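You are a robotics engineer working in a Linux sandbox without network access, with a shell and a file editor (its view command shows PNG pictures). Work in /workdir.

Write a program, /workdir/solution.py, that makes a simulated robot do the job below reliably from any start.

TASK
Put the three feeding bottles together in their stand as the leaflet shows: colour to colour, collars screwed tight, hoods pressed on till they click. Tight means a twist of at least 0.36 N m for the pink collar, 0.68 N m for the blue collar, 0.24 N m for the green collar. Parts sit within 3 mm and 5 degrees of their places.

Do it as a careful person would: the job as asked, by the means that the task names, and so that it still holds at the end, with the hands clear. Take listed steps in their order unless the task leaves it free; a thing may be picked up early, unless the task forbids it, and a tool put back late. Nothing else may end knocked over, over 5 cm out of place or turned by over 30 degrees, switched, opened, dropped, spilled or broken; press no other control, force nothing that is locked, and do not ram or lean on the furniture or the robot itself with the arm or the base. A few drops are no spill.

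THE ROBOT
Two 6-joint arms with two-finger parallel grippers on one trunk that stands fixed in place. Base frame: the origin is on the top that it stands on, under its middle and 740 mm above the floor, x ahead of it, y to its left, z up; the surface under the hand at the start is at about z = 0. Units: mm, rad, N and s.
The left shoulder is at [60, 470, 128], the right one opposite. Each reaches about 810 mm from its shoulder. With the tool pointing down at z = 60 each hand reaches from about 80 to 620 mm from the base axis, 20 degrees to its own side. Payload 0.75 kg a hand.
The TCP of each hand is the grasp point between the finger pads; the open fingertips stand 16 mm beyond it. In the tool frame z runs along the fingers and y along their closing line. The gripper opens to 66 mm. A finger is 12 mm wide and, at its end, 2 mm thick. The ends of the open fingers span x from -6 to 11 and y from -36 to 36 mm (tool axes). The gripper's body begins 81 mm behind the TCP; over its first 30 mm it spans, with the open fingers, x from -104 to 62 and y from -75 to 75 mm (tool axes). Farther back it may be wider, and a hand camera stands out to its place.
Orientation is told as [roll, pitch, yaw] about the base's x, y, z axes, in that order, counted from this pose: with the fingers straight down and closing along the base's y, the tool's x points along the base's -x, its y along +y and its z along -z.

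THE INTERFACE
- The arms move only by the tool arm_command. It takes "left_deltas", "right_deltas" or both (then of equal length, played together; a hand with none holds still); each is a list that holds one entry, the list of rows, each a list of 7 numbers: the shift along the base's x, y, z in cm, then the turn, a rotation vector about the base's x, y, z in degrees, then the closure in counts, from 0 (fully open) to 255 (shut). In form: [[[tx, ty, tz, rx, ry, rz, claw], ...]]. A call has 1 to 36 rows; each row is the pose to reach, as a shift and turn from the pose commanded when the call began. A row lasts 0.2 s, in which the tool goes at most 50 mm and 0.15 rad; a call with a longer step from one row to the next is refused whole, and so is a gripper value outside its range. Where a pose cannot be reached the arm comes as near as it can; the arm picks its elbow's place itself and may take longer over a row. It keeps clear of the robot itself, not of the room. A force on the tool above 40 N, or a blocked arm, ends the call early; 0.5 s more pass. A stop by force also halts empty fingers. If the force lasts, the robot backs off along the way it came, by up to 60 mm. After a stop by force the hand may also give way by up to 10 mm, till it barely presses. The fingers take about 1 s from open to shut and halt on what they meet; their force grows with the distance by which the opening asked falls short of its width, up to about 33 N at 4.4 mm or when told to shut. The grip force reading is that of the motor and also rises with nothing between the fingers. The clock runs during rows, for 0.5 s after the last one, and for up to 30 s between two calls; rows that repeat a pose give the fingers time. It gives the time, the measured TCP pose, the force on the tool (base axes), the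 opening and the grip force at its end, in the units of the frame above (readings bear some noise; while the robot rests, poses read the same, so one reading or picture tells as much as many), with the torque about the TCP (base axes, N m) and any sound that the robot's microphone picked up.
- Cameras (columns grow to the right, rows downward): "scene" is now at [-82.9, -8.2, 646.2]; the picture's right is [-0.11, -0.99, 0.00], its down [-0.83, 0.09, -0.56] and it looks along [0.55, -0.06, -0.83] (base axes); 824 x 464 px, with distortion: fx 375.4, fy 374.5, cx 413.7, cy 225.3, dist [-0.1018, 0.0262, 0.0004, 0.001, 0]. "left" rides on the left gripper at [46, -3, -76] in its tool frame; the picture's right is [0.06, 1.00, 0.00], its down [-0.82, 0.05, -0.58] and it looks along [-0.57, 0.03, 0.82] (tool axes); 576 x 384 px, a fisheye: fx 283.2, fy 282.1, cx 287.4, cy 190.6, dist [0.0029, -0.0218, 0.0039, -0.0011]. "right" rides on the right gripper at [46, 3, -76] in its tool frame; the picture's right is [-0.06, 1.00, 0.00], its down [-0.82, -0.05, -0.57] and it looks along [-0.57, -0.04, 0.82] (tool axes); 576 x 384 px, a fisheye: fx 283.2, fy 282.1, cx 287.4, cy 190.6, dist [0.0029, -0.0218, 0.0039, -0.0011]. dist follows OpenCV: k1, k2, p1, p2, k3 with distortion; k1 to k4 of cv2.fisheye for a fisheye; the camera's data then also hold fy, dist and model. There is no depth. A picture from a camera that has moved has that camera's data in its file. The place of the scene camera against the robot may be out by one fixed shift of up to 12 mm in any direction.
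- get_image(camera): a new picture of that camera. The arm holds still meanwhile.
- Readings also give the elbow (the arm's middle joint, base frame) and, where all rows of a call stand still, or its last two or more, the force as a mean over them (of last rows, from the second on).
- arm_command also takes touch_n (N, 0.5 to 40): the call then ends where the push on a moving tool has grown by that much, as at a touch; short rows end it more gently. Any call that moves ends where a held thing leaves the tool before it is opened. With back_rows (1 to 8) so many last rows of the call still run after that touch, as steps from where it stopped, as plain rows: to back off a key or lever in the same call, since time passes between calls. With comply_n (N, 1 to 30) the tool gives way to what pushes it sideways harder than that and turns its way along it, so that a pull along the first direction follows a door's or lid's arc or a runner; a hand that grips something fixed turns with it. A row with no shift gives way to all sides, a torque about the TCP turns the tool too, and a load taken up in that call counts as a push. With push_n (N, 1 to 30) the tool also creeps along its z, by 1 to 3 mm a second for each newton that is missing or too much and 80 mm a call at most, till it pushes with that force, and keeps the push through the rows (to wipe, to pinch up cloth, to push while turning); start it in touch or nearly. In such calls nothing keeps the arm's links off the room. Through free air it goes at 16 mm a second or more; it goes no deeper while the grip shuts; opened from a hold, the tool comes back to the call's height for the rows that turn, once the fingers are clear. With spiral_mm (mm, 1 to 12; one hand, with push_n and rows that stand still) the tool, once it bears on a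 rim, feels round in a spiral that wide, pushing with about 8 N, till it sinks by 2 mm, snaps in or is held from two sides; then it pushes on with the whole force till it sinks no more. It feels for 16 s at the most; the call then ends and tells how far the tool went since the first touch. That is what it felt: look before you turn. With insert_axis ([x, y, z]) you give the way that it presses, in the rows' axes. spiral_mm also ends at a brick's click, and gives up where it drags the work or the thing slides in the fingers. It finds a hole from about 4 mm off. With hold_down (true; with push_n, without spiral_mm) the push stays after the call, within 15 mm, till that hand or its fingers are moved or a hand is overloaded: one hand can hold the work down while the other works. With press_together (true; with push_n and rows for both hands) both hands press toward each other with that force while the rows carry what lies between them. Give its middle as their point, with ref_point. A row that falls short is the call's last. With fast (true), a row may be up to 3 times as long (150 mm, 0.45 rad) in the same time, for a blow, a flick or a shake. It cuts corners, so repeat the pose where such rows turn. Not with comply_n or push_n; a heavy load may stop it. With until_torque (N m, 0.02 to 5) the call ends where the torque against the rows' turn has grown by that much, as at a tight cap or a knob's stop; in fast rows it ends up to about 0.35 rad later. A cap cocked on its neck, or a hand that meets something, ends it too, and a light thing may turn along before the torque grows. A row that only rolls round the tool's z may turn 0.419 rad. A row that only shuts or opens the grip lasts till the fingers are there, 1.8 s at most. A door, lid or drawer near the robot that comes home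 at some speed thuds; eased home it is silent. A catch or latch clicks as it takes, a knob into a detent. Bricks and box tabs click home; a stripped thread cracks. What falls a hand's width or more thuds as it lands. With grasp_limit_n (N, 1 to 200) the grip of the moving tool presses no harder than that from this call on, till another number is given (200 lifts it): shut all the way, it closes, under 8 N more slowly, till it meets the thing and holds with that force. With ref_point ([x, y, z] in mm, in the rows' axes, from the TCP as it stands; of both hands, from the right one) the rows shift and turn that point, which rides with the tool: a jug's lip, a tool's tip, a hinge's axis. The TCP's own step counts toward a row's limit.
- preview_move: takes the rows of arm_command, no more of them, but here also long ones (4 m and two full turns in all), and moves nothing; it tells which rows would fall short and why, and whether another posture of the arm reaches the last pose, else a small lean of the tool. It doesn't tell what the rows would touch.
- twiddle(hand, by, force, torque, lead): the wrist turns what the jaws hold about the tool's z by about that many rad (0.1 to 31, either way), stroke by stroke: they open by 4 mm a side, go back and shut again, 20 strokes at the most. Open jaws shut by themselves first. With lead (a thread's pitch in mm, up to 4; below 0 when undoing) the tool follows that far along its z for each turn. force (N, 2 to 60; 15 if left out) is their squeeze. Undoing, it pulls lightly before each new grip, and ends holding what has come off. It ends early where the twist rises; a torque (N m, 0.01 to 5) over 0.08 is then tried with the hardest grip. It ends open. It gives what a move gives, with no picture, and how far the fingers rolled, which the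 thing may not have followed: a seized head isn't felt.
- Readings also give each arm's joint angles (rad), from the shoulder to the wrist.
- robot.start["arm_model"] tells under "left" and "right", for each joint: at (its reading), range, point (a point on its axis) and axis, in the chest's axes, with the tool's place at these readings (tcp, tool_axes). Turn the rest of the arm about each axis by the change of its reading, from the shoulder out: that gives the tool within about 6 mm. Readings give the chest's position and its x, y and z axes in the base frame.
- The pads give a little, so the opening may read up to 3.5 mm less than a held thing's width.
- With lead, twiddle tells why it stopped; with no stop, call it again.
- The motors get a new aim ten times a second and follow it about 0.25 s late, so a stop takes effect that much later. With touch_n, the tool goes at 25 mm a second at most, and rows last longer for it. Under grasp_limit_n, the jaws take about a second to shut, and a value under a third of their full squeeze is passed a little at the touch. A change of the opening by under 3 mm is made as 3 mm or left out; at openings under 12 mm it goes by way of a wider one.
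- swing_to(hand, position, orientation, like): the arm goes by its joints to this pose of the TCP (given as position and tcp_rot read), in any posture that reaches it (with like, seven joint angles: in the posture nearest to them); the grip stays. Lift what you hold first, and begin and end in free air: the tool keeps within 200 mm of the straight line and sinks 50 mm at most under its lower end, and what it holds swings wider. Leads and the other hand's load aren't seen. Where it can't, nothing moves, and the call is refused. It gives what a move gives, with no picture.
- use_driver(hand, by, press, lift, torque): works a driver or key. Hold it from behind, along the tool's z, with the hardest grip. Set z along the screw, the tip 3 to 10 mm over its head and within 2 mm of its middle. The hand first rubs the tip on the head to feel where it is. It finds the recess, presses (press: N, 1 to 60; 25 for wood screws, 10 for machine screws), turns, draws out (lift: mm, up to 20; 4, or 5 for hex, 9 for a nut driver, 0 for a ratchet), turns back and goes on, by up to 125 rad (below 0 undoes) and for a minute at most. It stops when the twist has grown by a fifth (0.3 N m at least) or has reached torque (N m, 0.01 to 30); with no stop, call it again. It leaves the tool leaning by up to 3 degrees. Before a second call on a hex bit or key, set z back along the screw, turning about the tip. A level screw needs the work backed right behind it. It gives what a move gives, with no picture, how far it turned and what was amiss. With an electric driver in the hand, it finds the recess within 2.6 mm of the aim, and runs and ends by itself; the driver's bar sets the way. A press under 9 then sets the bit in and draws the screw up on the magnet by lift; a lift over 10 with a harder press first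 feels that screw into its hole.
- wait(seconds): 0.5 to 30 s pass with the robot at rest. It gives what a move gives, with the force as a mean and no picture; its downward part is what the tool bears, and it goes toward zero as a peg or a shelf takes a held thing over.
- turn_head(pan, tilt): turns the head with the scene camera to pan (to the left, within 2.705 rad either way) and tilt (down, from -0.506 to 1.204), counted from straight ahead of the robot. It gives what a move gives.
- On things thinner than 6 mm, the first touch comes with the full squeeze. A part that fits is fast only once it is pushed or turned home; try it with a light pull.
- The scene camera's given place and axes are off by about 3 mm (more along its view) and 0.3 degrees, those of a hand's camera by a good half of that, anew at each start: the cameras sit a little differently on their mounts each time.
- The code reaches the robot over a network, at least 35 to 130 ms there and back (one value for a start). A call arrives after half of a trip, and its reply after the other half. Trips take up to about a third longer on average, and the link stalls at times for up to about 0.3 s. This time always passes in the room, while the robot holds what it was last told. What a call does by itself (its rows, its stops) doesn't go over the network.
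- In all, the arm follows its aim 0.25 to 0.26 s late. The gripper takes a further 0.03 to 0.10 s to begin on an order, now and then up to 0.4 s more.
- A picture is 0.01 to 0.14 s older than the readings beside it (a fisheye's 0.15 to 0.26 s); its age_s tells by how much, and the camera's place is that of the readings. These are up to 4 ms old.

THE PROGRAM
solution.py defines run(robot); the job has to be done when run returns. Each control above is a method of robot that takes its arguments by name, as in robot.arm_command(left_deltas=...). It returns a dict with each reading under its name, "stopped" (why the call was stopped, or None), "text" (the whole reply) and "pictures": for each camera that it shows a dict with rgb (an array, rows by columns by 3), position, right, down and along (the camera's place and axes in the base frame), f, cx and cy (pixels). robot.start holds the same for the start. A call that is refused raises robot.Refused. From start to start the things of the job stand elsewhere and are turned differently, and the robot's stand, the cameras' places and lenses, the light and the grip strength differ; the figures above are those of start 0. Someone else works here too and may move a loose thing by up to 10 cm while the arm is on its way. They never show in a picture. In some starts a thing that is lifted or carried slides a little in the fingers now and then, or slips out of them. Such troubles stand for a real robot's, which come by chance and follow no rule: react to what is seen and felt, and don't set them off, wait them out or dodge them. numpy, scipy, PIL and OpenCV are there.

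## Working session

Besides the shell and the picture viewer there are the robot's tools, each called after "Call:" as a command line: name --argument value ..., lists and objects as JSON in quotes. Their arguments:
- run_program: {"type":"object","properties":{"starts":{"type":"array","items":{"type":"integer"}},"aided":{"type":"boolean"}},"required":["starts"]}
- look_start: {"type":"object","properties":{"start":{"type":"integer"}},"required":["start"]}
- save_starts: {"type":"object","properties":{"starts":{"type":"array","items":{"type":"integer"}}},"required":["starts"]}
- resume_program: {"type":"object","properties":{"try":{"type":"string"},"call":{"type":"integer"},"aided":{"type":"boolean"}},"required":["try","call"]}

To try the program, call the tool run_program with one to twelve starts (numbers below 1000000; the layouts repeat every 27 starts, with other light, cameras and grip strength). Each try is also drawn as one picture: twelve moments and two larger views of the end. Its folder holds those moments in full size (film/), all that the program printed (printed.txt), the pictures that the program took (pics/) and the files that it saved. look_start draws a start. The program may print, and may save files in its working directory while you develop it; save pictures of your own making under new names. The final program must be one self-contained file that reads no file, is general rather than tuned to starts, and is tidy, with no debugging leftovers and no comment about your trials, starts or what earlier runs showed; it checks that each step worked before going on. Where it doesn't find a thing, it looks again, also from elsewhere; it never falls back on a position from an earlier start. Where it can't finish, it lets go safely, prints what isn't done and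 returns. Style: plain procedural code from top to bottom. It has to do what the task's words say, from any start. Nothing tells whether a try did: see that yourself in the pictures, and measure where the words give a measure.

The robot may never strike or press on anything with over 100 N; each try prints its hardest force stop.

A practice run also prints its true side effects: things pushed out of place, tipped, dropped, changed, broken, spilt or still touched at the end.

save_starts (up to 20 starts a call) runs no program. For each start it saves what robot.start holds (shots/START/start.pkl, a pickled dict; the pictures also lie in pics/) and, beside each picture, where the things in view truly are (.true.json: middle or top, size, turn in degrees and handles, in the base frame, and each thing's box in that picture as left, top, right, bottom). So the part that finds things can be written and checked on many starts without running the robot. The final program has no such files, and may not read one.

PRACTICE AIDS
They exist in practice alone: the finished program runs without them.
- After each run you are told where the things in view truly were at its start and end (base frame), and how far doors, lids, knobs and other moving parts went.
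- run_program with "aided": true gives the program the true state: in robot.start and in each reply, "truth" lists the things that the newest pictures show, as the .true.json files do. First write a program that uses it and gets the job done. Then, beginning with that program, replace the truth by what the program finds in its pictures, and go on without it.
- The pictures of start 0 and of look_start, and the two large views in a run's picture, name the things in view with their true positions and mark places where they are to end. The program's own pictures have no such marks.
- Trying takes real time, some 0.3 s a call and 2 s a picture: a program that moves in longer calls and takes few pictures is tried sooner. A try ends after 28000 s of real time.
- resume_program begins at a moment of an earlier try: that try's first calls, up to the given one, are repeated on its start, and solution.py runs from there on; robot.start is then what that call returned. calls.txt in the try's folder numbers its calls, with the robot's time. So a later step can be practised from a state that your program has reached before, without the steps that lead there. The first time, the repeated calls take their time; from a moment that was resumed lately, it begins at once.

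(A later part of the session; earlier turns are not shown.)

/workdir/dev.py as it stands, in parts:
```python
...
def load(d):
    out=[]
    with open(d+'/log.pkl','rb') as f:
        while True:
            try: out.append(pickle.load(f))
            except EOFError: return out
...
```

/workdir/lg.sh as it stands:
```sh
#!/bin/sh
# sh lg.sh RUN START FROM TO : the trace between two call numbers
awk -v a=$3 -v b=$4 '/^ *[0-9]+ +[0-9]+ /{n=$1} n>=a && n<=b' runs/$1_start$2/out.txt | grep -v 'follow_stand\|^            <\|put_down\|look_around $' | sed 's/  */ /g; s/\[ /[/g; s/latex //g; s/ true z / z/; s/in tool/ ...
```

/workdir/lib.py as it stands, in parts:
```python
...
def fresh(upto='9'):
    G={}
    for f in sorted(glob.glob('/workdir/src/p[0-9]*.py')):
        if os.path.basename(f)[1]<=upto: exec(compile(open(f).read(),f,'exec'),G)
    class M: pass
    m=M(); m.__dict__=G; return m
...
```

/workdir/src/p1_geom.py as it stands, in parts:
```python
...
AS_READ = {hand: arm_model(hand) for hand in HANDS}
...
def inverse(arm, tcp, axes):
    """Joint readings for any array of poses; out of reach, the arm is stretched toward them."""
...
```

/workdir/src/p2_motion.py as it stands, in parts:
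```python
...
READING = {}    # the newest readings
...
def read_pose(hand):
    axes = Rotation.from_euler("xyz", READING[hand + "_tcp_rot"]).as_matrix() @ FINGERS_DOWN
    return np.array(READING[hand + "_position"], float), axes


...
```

```bash
cd /workdir; sh lg.sh 020 3 330 375 | sed 's/ hold F.*//; s/screw_stroke -> //' | cut -c1-140 | head -24; echo; sh lg.sh 020 3 440 466 | cut -c1-140; echo; sh lg.sh 020 3 578 606 | cut -c1-150; echo; sh lg.sh 020 9 198 216 | cut -c1-150;  sh lg.sh 020 9 300 320 | cut -c1-150
```

```text
 331 522 screw_collar <blue ring [448.0 -85.5 19.2] 1°> plan(right tilt 11 first 100 stroke 110 hold h70 tilt 85 merit 21)
 338 530 settle -> [1.5 -0.5 -4.7] F [1.2 -1.8 0.7] w 66.0 
 339 532 close_on -> left bottle F [-0.5 0.2 1.3] w 52.8 
 346 539 settle -> [1.8 2.3 -60.7] F [9.1 8.0 3.9] w 66.0 
 348 542 close_on X right collar F [-0.9 -1.1 -0.8] w 0.0
Setback: the right hand didn't get hold of the collar
 348 542 recover 
 352 548 screw_collar <blue ring [448.0 -85.4 19.8] 1°> plan(right tilt 11 first 100 stroke 110 hold h70 tilt 85 merit 21)
 360 558 settle -> [2.2 -1.3 -3.3] F [1.3 -1.3 0.0] w 65.7 
 361 560 close_on -> left bottle F [1.2 -1.5 0.7] w 52.5 
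 ! 368 stopped in row 2 (right hand): the force on the tool passed its limit at 40 N (the readings are from after the stop); the commanded p
 368 568 settle -> [-5.4 -9.1 -21.0] F [0.2 0.3 3.1] w 66.0 
 370 571 close_on X right collar F [0.8 2.1 1.0] w 0.0
Setback: the right hand didn't get hold of the collar
 370 571 recover 
 374 578 screw_collar <blue ring [448.1 -85.4 19.6] 1°> plan(right tilt 11 first 100 stroke 110 hold h70 tilt 85 merit 21)

 443 737 screw_collar <green ring [365.9 -113.1 19.5] 1°> plan(right tilt 18 first 152 stroke 110 hold h82 tilt 76 merit 22)
 450 745 settle -> [2.1 0.9 -63.8] F [2.5 -3.5 16.2] w 66.0 
 452 748 close_on X left bottle F [2.0 -0.9 17.5] w 43.6
Setback: the left hand didn't get hold of the bottle
 452 748 recover 
 454 752 screw_collar <green ring [365.8 -113.5 19.5] 1°> plan(right tilt 18 first 152 stroke 110 hold h82 tilt 76 merit 22)
 461 759 settle -> [0.8 0.6 -64.2] F [3.3 -2.4 17.6] w 64.0 
 463 762 close_on X left bottle F [3.8 0.0 17.6] w 43.2
Setback: the left hand didn't get hold of the bottle
 463 762 recover 
 465 766 screw_collar <green ring [365.9 -113.6 19.7] 1°> plan(right tilt 18 first 152 stroke 110 hold h82 tilt 76 merit 22)

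 578 913 pick_up left <blue hood [478.4 319.0 8.0] 0°> axes(tilt 53 head 8)
 582 918 refit -> <blue hood [477.7 317.5 7.6] 0°> err [-3.2 5.6 -0.2] z32 tilt 0 yaw 88 sup 0.83 
 585 924 settle -> [1.8 -0.8 -21.0] F [-1.3 0.1 -0.4] w 64.4 
 586 925 close_on -> left hood F [-0.7 0.5 0.5] w 52.8 
 588 927 check_hold -> <blue hood [495.2 309.6 103.2] 6°> err [-2.9 5.9 -0.7] z128 tilt 7 yaw 83 T [25.6 3.0 34.0] [-44.4 -5.0 -35.9] sup 0.81 w 52.8 
 592 931 check_hold -> <blue hood [436.2 -105.2 232.9] 3°> err [-0.9 5.4 1.1] z256 tilt 5 yaw 27 T [27.2 3.0 34.0] [-45.0 -5.0 -35.0] sup 0.86 w 52.8 
 596 934 check_hold -> <blue hood [438.9 -103.3 233.7] 4°> err [-1.6 6.2 1.9] z256 tilt 6 yaw 35 T [27.4 2.8 33.3] [-45.3 -5.3 -34.7] sup 0.79 w 52.8 
 600 937 check_hold -> <blue hood [437.7 -104.2 234.0] 4°> err [-1.6 5.5 2.2] z256 tilt 6 yaw 35 T [27.1 2.8 33.2] [-45.3 -5.4 -34.7] sup 0.79 w 52.8 
 604 939 check_hold -> <blue hood [437.4 -104.3 236.8] 4°> err [-2.0 6.4 2.0] z259 tilt 7 yaw 36 T [27.5 3.0 32.6] [-45.5 -5.5 -34.3] sup 0.78 w 52.8 
Setback: can't bring the hood to its place
 604 939 recover 

 198 256 check_seated -> <teat [545.6 -41.7 135.6] 0° in green> err [1.6 0.3 -1.4] z160 tilt 0 yaw 48 sup 0.41 
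 198 256 transfer <pink collar [480.5 167.6 8.9] 8°> <pink collar [377.5 -81.4 135.1] 0° in pink>
 198 256 pick_up left <pink collar [480.5 167.6 8.9] 8°> axes(tilt 38 head -67)
 202 259 refit -> <pink collar [480.3 167.0 7.0] 1°> err [2.1 -1.1 -1.5] z20 tilt 0 yaw 145 sup 0.59 
 203 262 settle -> [-0.4 0.6 -1.5] F [-5.3 3.2 1.7] w 65.9 
 206 266 check_hold -> <pink collar [477.4 161.7 67.8] 1°> err [2.1 -0.3 -0.7] z80 tilt 4 yaw 144 T [11.9 1.0 17.1] [-34.0 0.3 -46.1] sup 0.62 w 53.6 
 210 269 check_hold -> <pink collar [377.7 -80.4 197.5] 7°> err [2.4 0.8 1.9] z207 tilt 6 yaw 137 T [11.2 1.2 15.2] [-31.3 0.8 -48.0] sup 0.99 w 53.6 
 211 271 settle -> [-0.3 -0.2 1.6] F [-5.3 8.3 -1.4] w 53.6 
 212 273 lower -> 13.90 (aim 4) off [1.4 -2.3] F [1.2 -0.3 12.2] w 53.6 
 213 276 wiggle -> 14.24 off [0.3 0.1] F [-3.9 6.5 4.9] w 53.6 
 214 279 wiggle -> 15.55 off [0.5 0.0] F [-3.6 6.0 5.8] w 53.6 
 214 279 insert -> False 
 303 380 search -> missing [] 
 303 380 look_around -> missing []
 303 380 move_aside <pink collar [517.9 186.1 3.2] 15°> <green ring [546.1 -41.3 16.3] 0°> <blue ring [463.1 -61.4 17.1] 0°> <pink ring [378.2 -81.6 1
 303 380 transfer <blue hood [490.9 271.5 7.6] 0°> <blue hood [450.0 285.0 8.0] 0°>
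 303 380 pick_up left <blue hood [490.9 271.5 7.6] 0°> axes(tilt 23 head -75)
 307 384 refit -> <blue hood [491.1 270.9 7.6] 0°> err [2.1 -0.1 -0.2] z32 tilt 0 yaw 98 sup 1.00 
 309 388 settle -> [0.3 -0.4 -2.8] F [1.1 -0.8 0.4] w 65.9 
 310 389 close_on -> left hood F [0.9 1.7 7.2] w 52.9 
 312 391 check_hold -> <blue hood [491.1 270.8 63.8] 1°> err [2.2 0.6 0.0] z88 tilt 1 yaw 99 T [9.0 1.1 23.6] [-21.7 0.4 -53.0] sup 0.93 w 52.9 
 316 395 check_hold -> <blue hood [450.0 282.8 72.2] 1°> err [1.2 1.1 0.5] z96 tilt 1 yaw 169 T [8.6 0.9 23.9] [-21.5 0.5 -53.1] sup 0.61 w 52.9 
 317 398 lower -> 9.11 (aim 0) off [-2.5 -2.6] F [-1.0 0.1 1.0] w 52.9 
```

View /workdir/runs/020_start3/film.png

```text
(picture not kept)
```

```bash
cd /workdir; cat > t24.py <<'E'
from replay import *; from lib import *
from scipy.spatial.transform import Rotation as Ro
np.set_printoptions(precision=2,suppress=True,linewidth=200)
m=fresh('2')
def walk(d):
    L=load(d); C={}; t=0
    for n,(name,k,r,_) in enumerate(L):
        if 'refused' in r: yield n,None,k,r,None,None; continue
        if 'left_position' in r: m.READING.update(r)
        if name=='swing_to': C[k['hand']]=(np.array(k['position']),m.FINGERS_DOWN)
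        if name=='arm_command':
            for h in m.HANDS:
                if h+'_deltas' in k:
                    a=np.array(k[h+'_deltas'][0]); P=[(C[h][0]+10*x[:3],Ro.from_rotvec(x[3:6],degrees=True).as_matrix()@C[h][1]) for x in a]; C[h]=P[-1]
                    yield n,h,k,r,P,r['clock']-t
                    if r['stopped']: C[h]=m.read_pose(h)
        t=r.get('clock',t)
if __name__=='__main__':
  d=sys.argv[1]; lo,hi=map(int,sys.argv[2:4])
  for n,h,k,r,P,dt in walk(d):
    if lo<=n<=hi:
        if h is None: print(n,r); continue
        p,R=m.read_pose(h); Q=np.array([m.inverse(m.AS_READ[h],*x) for x in P]); q=np.delete(r[h+'_joint angles'],2)
        print(n,h[0],len(P),'%.1fs'%dt,'pos-cmd',(p-P[-1][0]).round(),'q',q,'q-qc',q-Q[-1],'F',np.round(r[h+'_force']),[x for x in r if not x.startswith(('left','right','chest','head')) and x not in('stopped','text','clock','truth','pictures')] or '')
E
python3 t24.py runs/020_start3 334 352;  python3 t24.py runs/020_start3 444 450;  python3 t24.py runs/020_start3 515 525;  python3 t24.py runs/020_start3 577 585
```

```text
336 l 7 2.9s pos-cmd [-1.00 -4.00 11.00] q [ 0.81  0.80  1.38  2.23  0.74 -2.43] q-qc [ 0.01 -0.01 -0.01  0.00 -0.00  0.01] F [-3.00  5.00  2.00] 
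337 l 2 1.0s pos-cmd [ -5.00 -10.00  14.00] q [ 0.80  0.80  1.41  2.23  0.76 -2.44] q-qc [ 0.02 -0.01 -0.02  0.01 -0.01  0.00] F [ 1.00 -1.00  2.00] 
338 l 2 1.1s pos-cmd [ -7.00 -10.00  13.00] q [ 0.80  0.80  1.41  2.19  0.73 -2.43] q-qc [ 0.02 -0.01 -0.02 -0.00 -0.00  0.01] F [ 1.00 -2.00  1.00] 
339 l 2 1.4s pos-cmd [ -6.00 -10.00  13.00] q [ 0.80  0.80  1.41  2.19  0.73 -2.43] q-qc [ 0.02 -0.01 -0.02 -0.00 -0.00  0.01] F [-0.00  0.00  1.00] 
340 r 14 3.5s pos-cmd [ 4.00 -2.00  6.00] q [ 0.70  0.76  0.35  0.17  1.91 -0.99] q-qc [-0.02  0.11 -0.23  0.03  0.15  0.02] F [-5.00 -4.00 -3.00] 
344 r 8 2.0s pos-cmd [  5.00 -12.00  69.00] q [ 0.70  0.79  0.29  0.18  1.94 -0.99] q-qc [-0.04  0.20 -0.60  0.05  0.44  0.05] F [2.00 0.00 0.00] 
345 r 2 1.0s pos-cmd [  7.00 -12.00  60.00] q [ 0.71  0.73  0.47  0.19  1.85 -1.00] q-qc [-0.04  0.14 -0.46  0.05  0.37  0.04] F [9.00 7.00 3.00] 
346 r 2 1.1s pos-cmd [  7.00 -12.00  60.00] q [ 0.72  0.70  0.55  0.18  1.78 -1.01] q-qc [-0.04  0.11 -0.40  0.05  0.34  0.04] F [9.00 8.00 4.00] 
347 r 2 1.8s pos-cmd [  6.00 -14.00  64.00] q [ 0.72  0.70  0.55  0.18  1.79 -1.01] q-qc [-0.04  0.10 -0.40  0.05  0.36  0.03] F [-0.00 -1.00 -1.00] 
348 r 2 1.1s pos-cmd [  5.00 -13.00  64.00] q [ 0.72  0.70  0.55  0.18  1.79 -1.01] q-qc [-0.04  0.10 -0.40  0.05  0.36  0.03] F [-1.00 -1.00 -1.00] 
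349 r 2 1.2s pos-cmd [  5.00 -13.00  64.00] q [ 0.72  0.70  0.55  0.18  1.79 -1.01] q-qc [-0.04  0.10 -0.40  0.05  0.36  0.03] F [-2.00 -3.00 -2.00] 
350 r 9 0.9s pos-cmd [ 11.00  18.00 -44.00] q [ 0.72  0.78  0.33  0.19  1.92 -0.98] q-qc [ 0.01  0.04  0.08 -0.02 -0.09 -0.02] F [-4.00 -5.00 -2.00] 
351 l 2 1.2s pos-cmd [-5.00 -9.00 13.00] q [ 0.80  0.80  1.41  2.20  0.73 -2.43] q-qc [ 0.02 -0.01 -0.02  0.00 -0.00  0.01] F [ 0.00 -2.00  1.00] 
352 l 8 2.3s pos-cmd [ -5.00 -10.00   4.00] q [ 0.71  0.61  1.71  2.17  0.84 -2.51] q-qc [ 0.02  0.00 -0.02  0.01 -0.01  0.02] F [ 4.00 -3.00 -3.00] 
444 l 7 3.2s pos-cmd [ -7.00 -13.00  15.00] q [ 0.92  0.44  1.78  2.24  0.62 -2.47] q-qc [ 0.02  0.00 -0.03 -0.00  0.00 -0.01] F [ 4.00 -6.00 -2.00] ['stops so far']
448 l 7 2.9s pos-cmd [  2.00 -10.00  50.00] q [ 0.97  0.62  1.46  2.22  0.53 -2.42] q-qc [ 0.00 -0.04 -0.05  0.00  0.02 -0.03] F [-0.00  4.00 11.00] ['stops so far']
449 l 2 1.1s pos-cmd [ -3.00 -16.00  63.00] q [ 0.96  0.61  1.50  2.21  0.59 -2.41] q-qc [ 0.02 -0.05 -0.06  0.02  0.02 -0.02] F [ 2.00 -4.00 15.00] ['stops so far']
450 l 2 1.0s pos-cmd [ -4.00 -18.00  70.00] q [ 0.95  0.59  1.52  2.21  0.62 -2.42] q-qc [ 0.02 -0.06 -0.07  0.02  0.02 -0.03] F [ 2.00 -4.00 16.00] ['stops so far']
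515 l 2 1.0s pos-cmd [ -4.00 -17.00  63.00] q [ 0.96  0.61  1.49  2.21  0.59 -2.41] q-qc [ 0.02 -0.05 -0.06  0.02  0.02 -0.02] F [ 3.00 -1.00 14.00] ['stops so far']
516 l 2 1.1s pos-cmd [ -5.00 -19.00  70.00] q [ 0.95  0.60  1.51  2.22  0.61 -2.41] q-qc [ 0.02 -0.06 -0.07  0.03  0.02 -0.03] F [ 2.00 -4.00 17.00] ['stops so far']
517 l 2 1.7s pos-cmd [ -1.00 -17.00  71.00] q [ 0.94  0.60  1.52  2.22  0.62 -2.41] q-qc [ 0.01 -0.06 -0.06  0.03  0.02 -0.02] F [ 2.00 -0.00 18.00] ['stops so far']
518 l 2 1.1s pos-cmd [ -1.00 -17.00  71.00] q [ 0.94  0.60  1.52  2.22  0.62 -2.41] q-qc [ 0.01 -0.06 -0.06  0.03  0.02 -0.02] F [ 1.00 -0.00 18.00] ['stops so far']
519 l 2 1.2s pos-cmd [ -2.00 -17.00  70.00] q [ 0.94  0.60  1.52  2.21  0.62 -2.41] q-qc [ 0.01 -0.06 -0.06  0.02  0.02 -0.02] F [ 2.00 -1.00 18.00] ['stops so far']
520 l 9 2.5s pos-cmd [-11.00 -18.00  16.00] q [ 0.86  0.39  1.81  2.20  0.80 -2.47] q-qc [ 0.04  0.01 -0.05  0.00 -0.01  0.01] F [ 4.00 -5.00 -2.00] ['stops so far']
521 l 19 4.5s pos-cmd [-11.00 -16.00  31.00] q [ 0.12 -0.41  1.84  0.11  1.64 -1.03] q-qc [ 0.02 -0.02 -0.09  0.07  0.11 -0.02] F [2.00 0.00 1.00] ['stops so far']
522 r 10 2.7s pos-cmd [-7.00  4.00  3.00] q [-0.19  0.33  1.77  0.80  1.02 -1.70] q-qc [ 0.01 -0.03  0.03  0.00 -0.01 -0.02] F [-4.00  2.00  0.00] ['stops so far']
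578 r 14 4.3s pos-cmd [2.00 3.00 8.00] q [ 0.09 -0.39  1.91  0.02  1.56 -1.10] q-qc [ 0.01  0.00 -0.03  0.00  0.02 -0.02] F [4.00 1.00 2.00] ['stops so far']
579 l 22 5.1s pos-cmd [-11.00 -12.00  34.00] q [ 0.83 -0.02  2.37 -1.49  0.70  2.10] q-qc [ 0.07 -0.08 -0.01  0.08  0.07 -0.12] F [ 0.00 -0.00  2.00] ['stops so far']
583 l 9 3.1s pos-cmd [-17.00 -15.00  30.00] q [ 0.69  0.19  2.27 -1.76  0.62  2.31] q-qc [ 0.08 -0.09  0.03  0.06  0.06 -0.10] F [-3.00  2.00  2.00] ['stops so far']
584 l 2 1.1s pos-cmd [-17.00 -15.00  29.00] q [ 0.62  0.19  2.27 -1.75  0.53  2.31] q-qc [ 0.08 -0.09  0.04  0.07  0.06 -0.09] F [-3.00  1.00  2.00] ['stops so far']
585 l 2 1.0s pos-cmd [-16.00 -15.00  28.00] q [ 0.57  0.19  2.27 -1.74  0.45  2.32] q-qc [ 0.07 -0.09  0.04  0.07  0.06 -0.08] F [-1.00  0.00 -0.00] ['stops so far']
```

```bash
cd /workdir; ls; wc -l src/*; cat src/p1* src/p2*
```

```text
__pycache__
build.sh
cal.pkl
cal.py
calib.pkl
camlib.py
dev.py
errfit.py
exp.py
exp1.py
fake.py
ins.py
kin.py
last.sh
layouts.txt
lg.sh
lib.py
mkcal.py
pics
poses.pkl
prof.py
replay.py
runs
shots
show.py
smoke.py
solution.py
src
st1.pkl
st2.pkl
st3.pkl
start0
study.py
t1.py
t10.py
t11.py
t12.py
t13.py
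t2.py
t20.py
t21.py
t22.py
t23.py
t24.py
t3.py
t4.py
t5.py
t6.py
t7.py
t8.py
t9.py
tp.py
tracer.py
tv.py
v
vis.py
why.py
  176 src/p1_geom.py
  164 src/p2_motion.py
  379 src/p3_see.py
  228 src/p4_find.py
  346 src/p5_plan.py
  473 src/p6_skills.py
  165 src/p7_job.py
 1931 total
"""Assembles three feeding bottles in their stand: bottles, teats, collars, hoods."""
from functools import lru_cache
from itertools import product

import cv2
import numpy as np
from scipy.sparse.csgraph import dijkstra
from scipy.spatial.transform import Rotation

cv2.setNumThreads(1)

# ---------------------------------------------------------------- geometry

UP = np.array([0.0, 0.0, 1.0])
LEVEL = np.eye(3)
FINGERS_DOWN = np.diag([-1.0, 1.0, -1.0])
HANDS = ("left", "right")
OTHER = {"left": "right", "right": "left"}


def unit(v):
    return v / (np.linalg.norm(v, axis=-1, keepdims=True) + 1e-12)


def about(axis, angle):
    """Rotation matrices about a coordinate axis, for any array of angles."""
    m = np.zeros(np.shape(angle) + (3, 3))
    i, j = (axis + 1) % 3, (axis + 2) % 3
    m[..., axis, axis] = 1
    m[..., i, i] = m[..., j, j] = np.cos(angle)
    m[..., j, i] = np.sin(angle)
    m[..., i, j] = -np.sin(angle)
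    return m


def turn(vector):
    return cv2.Rodrigues(np.asarray(vector, float))[0]


def turn_vector(matrix):
    return Rotation.from_matrix(matrix).as_rotvec()


def frame_of(axis):
    """The smallest rotation that takes the vertical to this axis."""
    if axis[2] < -0.9999:
        return np.diag([1.0, -1.0, -1.0])
    k = np.array([[0, 0, axis[0]], [0, 0, axis[1]], [-axis[0], -axis[1], 0]])
    return np.eye(3) + k + k @ k / (1 + axis[2])


def lean_of(axis):
    return np.degrees(np.arccos(np.clip(axis[2], -1, 1)))


def tool_axes(heading, tilt):
    """Tool axes with the fingers leaning by tilt from straight down toward a heading (degrees)."""
    return about(2, np.radians(heading)) @ about(1, -np.radians(tilt)) @ FINGERS_DOWN


def combinations(*values):
    return [v.ravel() for v in np.meshgrid(*values, indexing="ij")]


# ---------------------------------------------------------------- the arms

UPPER_ARM, ELBOW_OFFSET, FOREARM, WRIST_TO_TCP = 305.85, 0.19596, 300.0, 199.8
JOINT_LOW = np.array([-2.6, -1.5, 0.5, -2.6, 0.22, -2.75])
JOINT_HIGH = np.array([2.6, 1.18, 2.8, 2.6, 2.08, 2.75])


def arm_model(hand, error=np.zeros(18)):
    """An arm with errors of its joints (0:6), its foot (6:12) and its camera mount (12:18)."""
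    side = 1.0 if hand == "left" else -1.0
    return {"sense": -side, "offset": error[:6], "foot": turn(error[9:12]),
            "shoulder": np.array([60.0, 470.0 * side, 128.0]) + error[6:9],
            "camera_shift": error[12:15], "camera_turn": turn(error[15:18])}


AS_READ = {hand: arm_model(hand) for hand in HANDS}
ARM = dict(AS_READ)


def forward(arm, joints):
    """TCP, tool axes, elbow and wrist for any array of joint readings."""
    q = np.moveaxis(joints + arm["offset"], -1, 0)
    waist = arm["foot"] @ about(2, arm["sense"] * q[0])
    elbow = arm["shoulder"] + (waist @ about(1, q[1] + ELBOW_OFFSET))[..., 2] * UPPER_ARM
    fore = waist @ about(1, q[1] + q[2])
    wrist = elbow + fore[..., 2] * FOREARM
    axes = fore @ about(2, arm["sense"] * q[3]) @ about(1, q[4]) @ about(2, arm["sense"] * q[5])
    return wrist + axes[..., 2] * WRIST_TO_TCP, axes, elbow, wrist


def inverse(arm, tcp, axes):
    """Joint readings for any array of poses; out of reach, the arm is stretched toward them."""
    w = (tcp - axes[..., 2] * WRIST_TO_TCP - arm["shoulder"]) @ arm["foot"]
    d = np.clip(np.linalg.norm(w, axis=-1), 50, UPPER_ARM + FOREARM - 0.01)
    waist = np.arctan2(w[..., 1], w[..., 0])
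    slope = np.arctan2(np.hypot(w[..., 0], w[..., 1]), w[..., 2])
    upper = slope - np.arccos((UPPER_ARM ** 2 + d * d - FOREARM ** 2) / (2 * UPPER_ARM * d))
    fore = slope + np.arccos((FOREARM ** 2 + d * d - UPPER_ARM ** 2) / (2 * FOREARM * d))
    m = np.swapaxes(arm["foot"] @ about(2, waist) @ about(1, fore), -1, -2) @ axes
    q = [arm["sense"] * waist, upper - ELBOW_OFFSET, fore - upper + ELBOW_OFFSET,
         arm["sense"] * np.arctan2(m[..., 1, 2], m[..., 0, 2]),
         np.arccos(np.clip(m[..., 2, 2], -1, 1)),
         arm["sense"] * np.arctan2(m[..., 2, 1], -m[..., 2, 0])]
    return np.stack(q, -1) - arm["offset"]


def joint_room(joints):
    """How far the nearest joint is from the end of the range that is used (rad)."""
    return np.minimum(joints - JOINT_LOW, JOINT_HIGH - joints).min(-1)


def jacobian(arm, joints):
    tcp, axes, elbow, wrist = forward(arm, joints)
    pivots = np.array([arm["shoulder"]] * 2 + [elbow] + [wrist] * 3)
    steps = forward(arm, joints + 1e-5 * np.eye(6))[1] @ axes.T
    spins = np.stack([steps[:, 2, 1], steps[:, 0, 2], steps[:, 1, 0]], 1) / 1e-5
    return np.vstack([np.cross(spins, tcp - pivots).T, spins.T])


# ---------------------------------------------------------------- room to move

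# Balls (x, y, z, radius) that cover the hand in tool axes; a finger's y counts from its pad.
FINGER_BALLS = np.array([
    [3.5, 0.5, 12, 4.5], [3, 2, 3, 6.5], [3, 4, -8, 8.5], [-3, 7, -21, 8.5], [10, 7, -21, 8.5],
    [-6, 11, -36, 11], [14, 11, -36, 11], [-7, 14, -53, 13], [16, 14, -53, 13], [3, 14, -68, 17]])
BODY_BALLS = np.array([
    [0, -56, -95, 23], [0, -28, -95, 23], [0, 0, -95, 23], [0, 28, -95, 23], [0, 56, -95, 23],
    [47, 0, -85, 17], [-82, 0, -105, 32], [-42, 0, -118, 24], [0, 0, -130, 36],
    [0, 0, -167, 40], [0, 0, -200, 36]])
FOREARM_BALLS = np.array([[0.87, 32], [0.73, 34], [0.59, 32], [0.45, 30], [0.31, 34], [0.17, 44], [0, 52]])
UPPER_ARM_BALLS = np.array([[295, 38], [260, 27], [230, 26], [200, 26], [170, 26], [135, 28], [40, 60]])
ON_FINGERS = 2 * len(FINGER_BALLS)


def arm_balls(hand, joints, opening, load=np.zeros((0, 4))):
    """Centres and radii of the balls that cover the fingers, the hand, the links and a load."""
    arm = ARM[hand]
    finger = FINGER_BALLS + [0, opening / 2, 0, 0]
    local = np.vstack([finger, finger * [1, -1, 1, 1], load, BODY_BALLS])
    tcp, axes, elbow, wrist = forward(arm, joints)
    elbow, wrist = elbow[..., None, :], wrist[..., None, :]
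    q = np.moveaxis(joints + arm["offset"], -1, 0)
    bar = (arm["foot"] @ about(2, arm["sense"] * q[0]) @ about(1, q[1]))[..., None, :, 2]
    centres = [tcp[..., None, :] + local[:, :3] @ np.swapaxes(axes, -1, -2),
               elbow + FOREARM_BALLS[:, :1] * (wrist - elbow),
               arm["shoulder"] + UPPER_ARM_BALLS[:, :1] * bar]
    radii = [local[:, 3], FOREARM_BALLS[:, 1], UPPER_ARM_BALLS[:, 1]]
    return np.concatenate(centres, -2), np.concatenate(radii)


def cylinder_distances(points, cylinders):
    """Distance from each point to the nearest of some cylinders: rows of centre, axis, radius, half length."""
    flat = points.reshape(-1, 3).astype(np.float32).T
    square, least = np.sum(flat ** 2, 0), np.full(flat.shape[1], 1e6, np.float32)
    for row in cylinders.astype(np.float32):
        centre, axis = row[:3], row[3:6]
        along = axis @ flat - axis @ centre
        out = np.sqrt(np.maximum(square - (2 * centre) @ flat + centre @ centre - along ** 2, 0)) - row[6]
        least = np.minimum(least, np.maximum(out, 0) ** 2 + np.maximum(np.abs(along) - row[7], 0) ** 2)
    return np.sqrt(least).reshape(points.shape[:-1])


def box_distances(points, box):
    centre, axes, half = box
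    d = np.abs((points - centre) @ axes) - half
    return np.linalg.norm(np.maximum(d, 0), axis=-1) + np.minimum(d.max(-1), 0)


def ball_gaps(centres, radii, others, other_radii):
    """The least gap between each set of balls and one other set."""
    square = np.sum(centres ** 2, -1)[..., None] - 2 * centres @ others.T + np.sum(others ** 2, 1)
    return (np.sqrt(np.maximum(square, 0)) - radii[:, None] - other_radii).min((-1, -2))


# ---------------------------------------------------------------- moving the arms

STIFFNESS = np.array([43, 265, 227, 10.5, 37, 10.4]) * 1000     # N mm per rad
READING = {}    # the newest readings
COMMAND = {}    # per hand: the joints last commanded
CLAW = {}       # per hand: the closure last commanded
SLIDING = {}    # per hand: the way each joint last moved
TRIM = {}       # per hand: the fine correction in force
SOUNDS = []     # what the microphone has picked up


def read_pose(hand):
    axes = Rotation.from_euler("xyz", READING[hand + "_tcp_rot"]).as_matrix() @ FINGERS_DOWN
    return np.array(READING[hand + "_position"], float), axes


def joints_at(hand, tcp, axes):
    """The joint readings, sharpened by a pose read with them."""
    q = np.delete(np.array(READING[hand + "_joint angles"], float), 2)
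    p, r = forward(AS_READ[hand], q)[:2]
    weight = np.array([0.01, 0.01, 0.01, 1, 1, 1])
    j = jacobian(AS_READ[hand], q) * weight[:, None]
    miss = np.concatenate([tcp - p, turn_vector(axes @ r.T)]) * weight
    return q + np.linalg.solve(j.T @ j + np.eye(6), j.T @ miss)


def joints_now(hand):
    return joints_at(hand, *read_pose(hand))


def pose_now(hand):
    return forward(ARM[hand], joints_now(hand))[:2]


def opening_now(hand):
    return READING[hand + "_width"]


def claw_for(opening):
    return float(np.clip((66 - opening) / 0.26, 0, 255))


def joint_lag(hand, joints):
    """By how much the soft joints sag, and half the band within which friction holds them."""
    tcp, _, _, wrist = forward(AS_READ[hand], joints)
    reach = np.linalg.norm(((tcp + wrist) / 2 - AS_READ[hand]["shoulder"])[..., :2], axis=-1)
    load = ((reach - 100) / 520)[..., None]
    sag = np.array([0, -0.002, -0.0097, 0, -0.0016, 0]) + load * [0, -0.022, 0, 0, 0, 0]
    return sag, np.array([0.0054, 0, 0.008, 0.0036, 0.0024, 0.0063]) + load * [0, 0.0145, 0, 0, 0, 0]


def with_lead(hand, path, force=None):
    """Joint commands under which the arm follows a path, and presses with a force if given."""
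    sag, band = joint_lag(hand, path)
    commands, last = path + sag + TRIM[hand], joints_now(hand)
    for i, q in enumerate(path):
        moves = np.abs(q - last) > 0.0015
        SLIDING[hand] = np.where(moves, np.sign(q - last), SLIDING[hand])
        last = np.where(moves, q, last)
        commands[i] += SLIDING[hand] * band[i]
        if force is not None:
            commands[i] += np.broadcast_to(force, (len(path), 3))[i] @ jacobian(ARM[hand], q)[:3] / STIFFNESS
    return commands


def step_sizes(hand, path, shift, swing):
    """The steps of a joint path, in units of the given shift (mm) or swing (rad) of the tool."""
    tcp, axes = forward(AS_READ[hand], path)[:2]
    cosine = (np.sum(axes[1:] * axes[:-1], (1, 2)) - 1) / 2
    return np.max([np.linalg.norm(np.diff(tcp, axis=0), axis=1) / shift,
                   np.arccos(np.clip(cosine, -1, 1)) / swing,
                   np.abs(np.diff(path, axis=0)).max(1) / (1.6 * swing)], 0)


def resample(rows, places):
    return np.stack([np.interp(places, np.arange(len(rows)), c) for c in rows.T], 1)


def paced(hand, corners, shift=42, swing=0.13):
    """Rows along a joint path, at most this shift and swing apart and gentle at both ends."""
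    fine = resample(np.array(corners), np.linspace(0, len(corners) - 1, 12 * len(corners) - 11))
    gone = np.concatenate([[0], np.cumsum(step_sizes(hand, fine, shift, swing) + 1e-9)])
    n = int(gone[-1] + 2.3)
    pace = np.minimum(1, np.minimum(0.5 * np.arange(1, n + 1), 0.36 * np.arange(n, 0, -1)))
    return resample(fine, np.interp(np.cumsum(pace) / pace.sum() * gone[-1], gone, np.arange(len(fine))))


def drive(robot, commands, rest=1, claws=None, **options):
    """Plays joint commands on one hand or both; gives the reason if they were stopped."""
    n = max(len(c) for c in commands.values()) + rest
    paths = {h: resample(np.vstack([COMMAND[h], c]), np.arange(n + 1)) for h, c in commands.items()}
    parts = np.max([step_sizes(h, p, 47, 0.142) for h, p in paths.items()], 0).astype(int) + 1
    places = np.concatenate([i + np.arange(1, k + 1) / k for i, k in enumerate(parts)])
    for chunk in np.array_split(places, (len(places) + 35) // 36):
        rows = {}
        for hand, path in paths.items():
            tcp, axes = forward(AS_READ[hand], np.vstack([COMMAND[hand], resample(path, chunk)]))[:2]
            claw = [CLAW[hand] if claws is None else claws[min(int(np.ceil(c)), len(claws)) - 1] for c in chunk]
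            rows[hand + "_deltas"] = [np.column_stack([
                (tcp[1:] - tcp[0]) / 10, np.degrees(turn_vector(axes[1:] @ axes[0].T)), claw]).tolist()]
            COMMAND[hand], CLAW[hand] = resample(path, chunk[-1:])[0], claw[-1]
        reply = robot.arm_command(**rows, **options)
        READING.update(reply)
        SOUNDS.append(str(reply.get("heard") or ""))
        if READING["stopped"]:
            for hand in paths:
                COMMAND[hand] = joints_now(hand)
            return READING["stopped"]
    return None


def line_to(hand, tcp, axes, step=8):
    """The joints along a straight line from the hand's pose to the given one."""
    p, r = pose_now(hand)
    swing = turn_vector(axes @ r.T)
    n = int(max(np.linalg.norm(tcp - p) / step, np.linalg.norm(swing) / 0.05)) + 1
    t = np.arange(n + 1)[:, None] / n
    return inverse(ARM[hand], p + t * (tcp - p), Rotation.from_rotvec(t * swing).as_matrix() @ r)


def glide(robot, hand, tcp, axes, step=16, rest=0, push=0):
    """Moves the hand straight to a pose, and presses down there if a push is given."""
    path = paced(hand, line_to(hand, tcp, axes), step)
    force = np.zeros((len(path) + 1, 3))
    force[-1] = -push * UP
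    return drive(robot, {hand: with_lead(hand, np.vstack([path, path[-1]]), force)}, rest)


def settle(robot, hand, point, target, within=0.7, tries=3):
    """Brings a point that rides with the tool to a target, mainly by the light wrist joints."""
    for attempt in range(tries + 1):
        q = joints_now(hand)
        tcp, axes = forward(ARM[hand], q)[:2]
        miss = target - tcp - axes @ point
        if attempt == tries or (np.linalg.norm(miss[:2]) < within and abs(miss[2]) < 2 * within):
            return miss
        j = jacobian(ARM[hand], q)
        j = j[:3] + np.cross(j[3:].T, axes @ point).T
        freedom = np.array([0.5 if np.linalg.norm(miss[:2]) > 3 else 0, 0, 0.6, 1, 1, 0])
        j = j * freedom
        change = freedom * (j.T @ np.linalg.solve(j @ j.T + 400 * np.eye(3), np.clip(miss, -8, 8)))
        change *= np.abs(change) > 0.001
        way = np.where(change != 0, np.sign(change), SLIDING[hand])
        command = COMMAND[hand] + change + 0.85 * (way - SLIDING[hand]) * joint_lag(hand, q)[1]
        SLIDING[hand] = way
        TRIM[hand] = TRIM[hand] + change
        drive(robot, {hand: command[None]})


def set_grip(robot, hand, claw, limit=200):
    CLAW[hand] = claw
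    return drive(robot, {hand: COMMAND[hand][None]}, grasp_limit_n=limit)


def wake(robot):
    """Gives both arms a known command, a little above where they are."""
    READING.update(robot.start)
    for hand in HANDS:
        tcp = read_pose(hand)[0] + 10 * UP
        READING.update(robot.swing_to(hand=hand, position=tcp.tolist(), orientation=[0, 0, 0]))
        COMMAND[hand] = inverse(AS_READ[hand], tcp, FINGERS_DOWN)
        CLAW[hand], SLIDING[hand], TRIM[hand] = 0, np.zeros(6), np.zeros(6)
```

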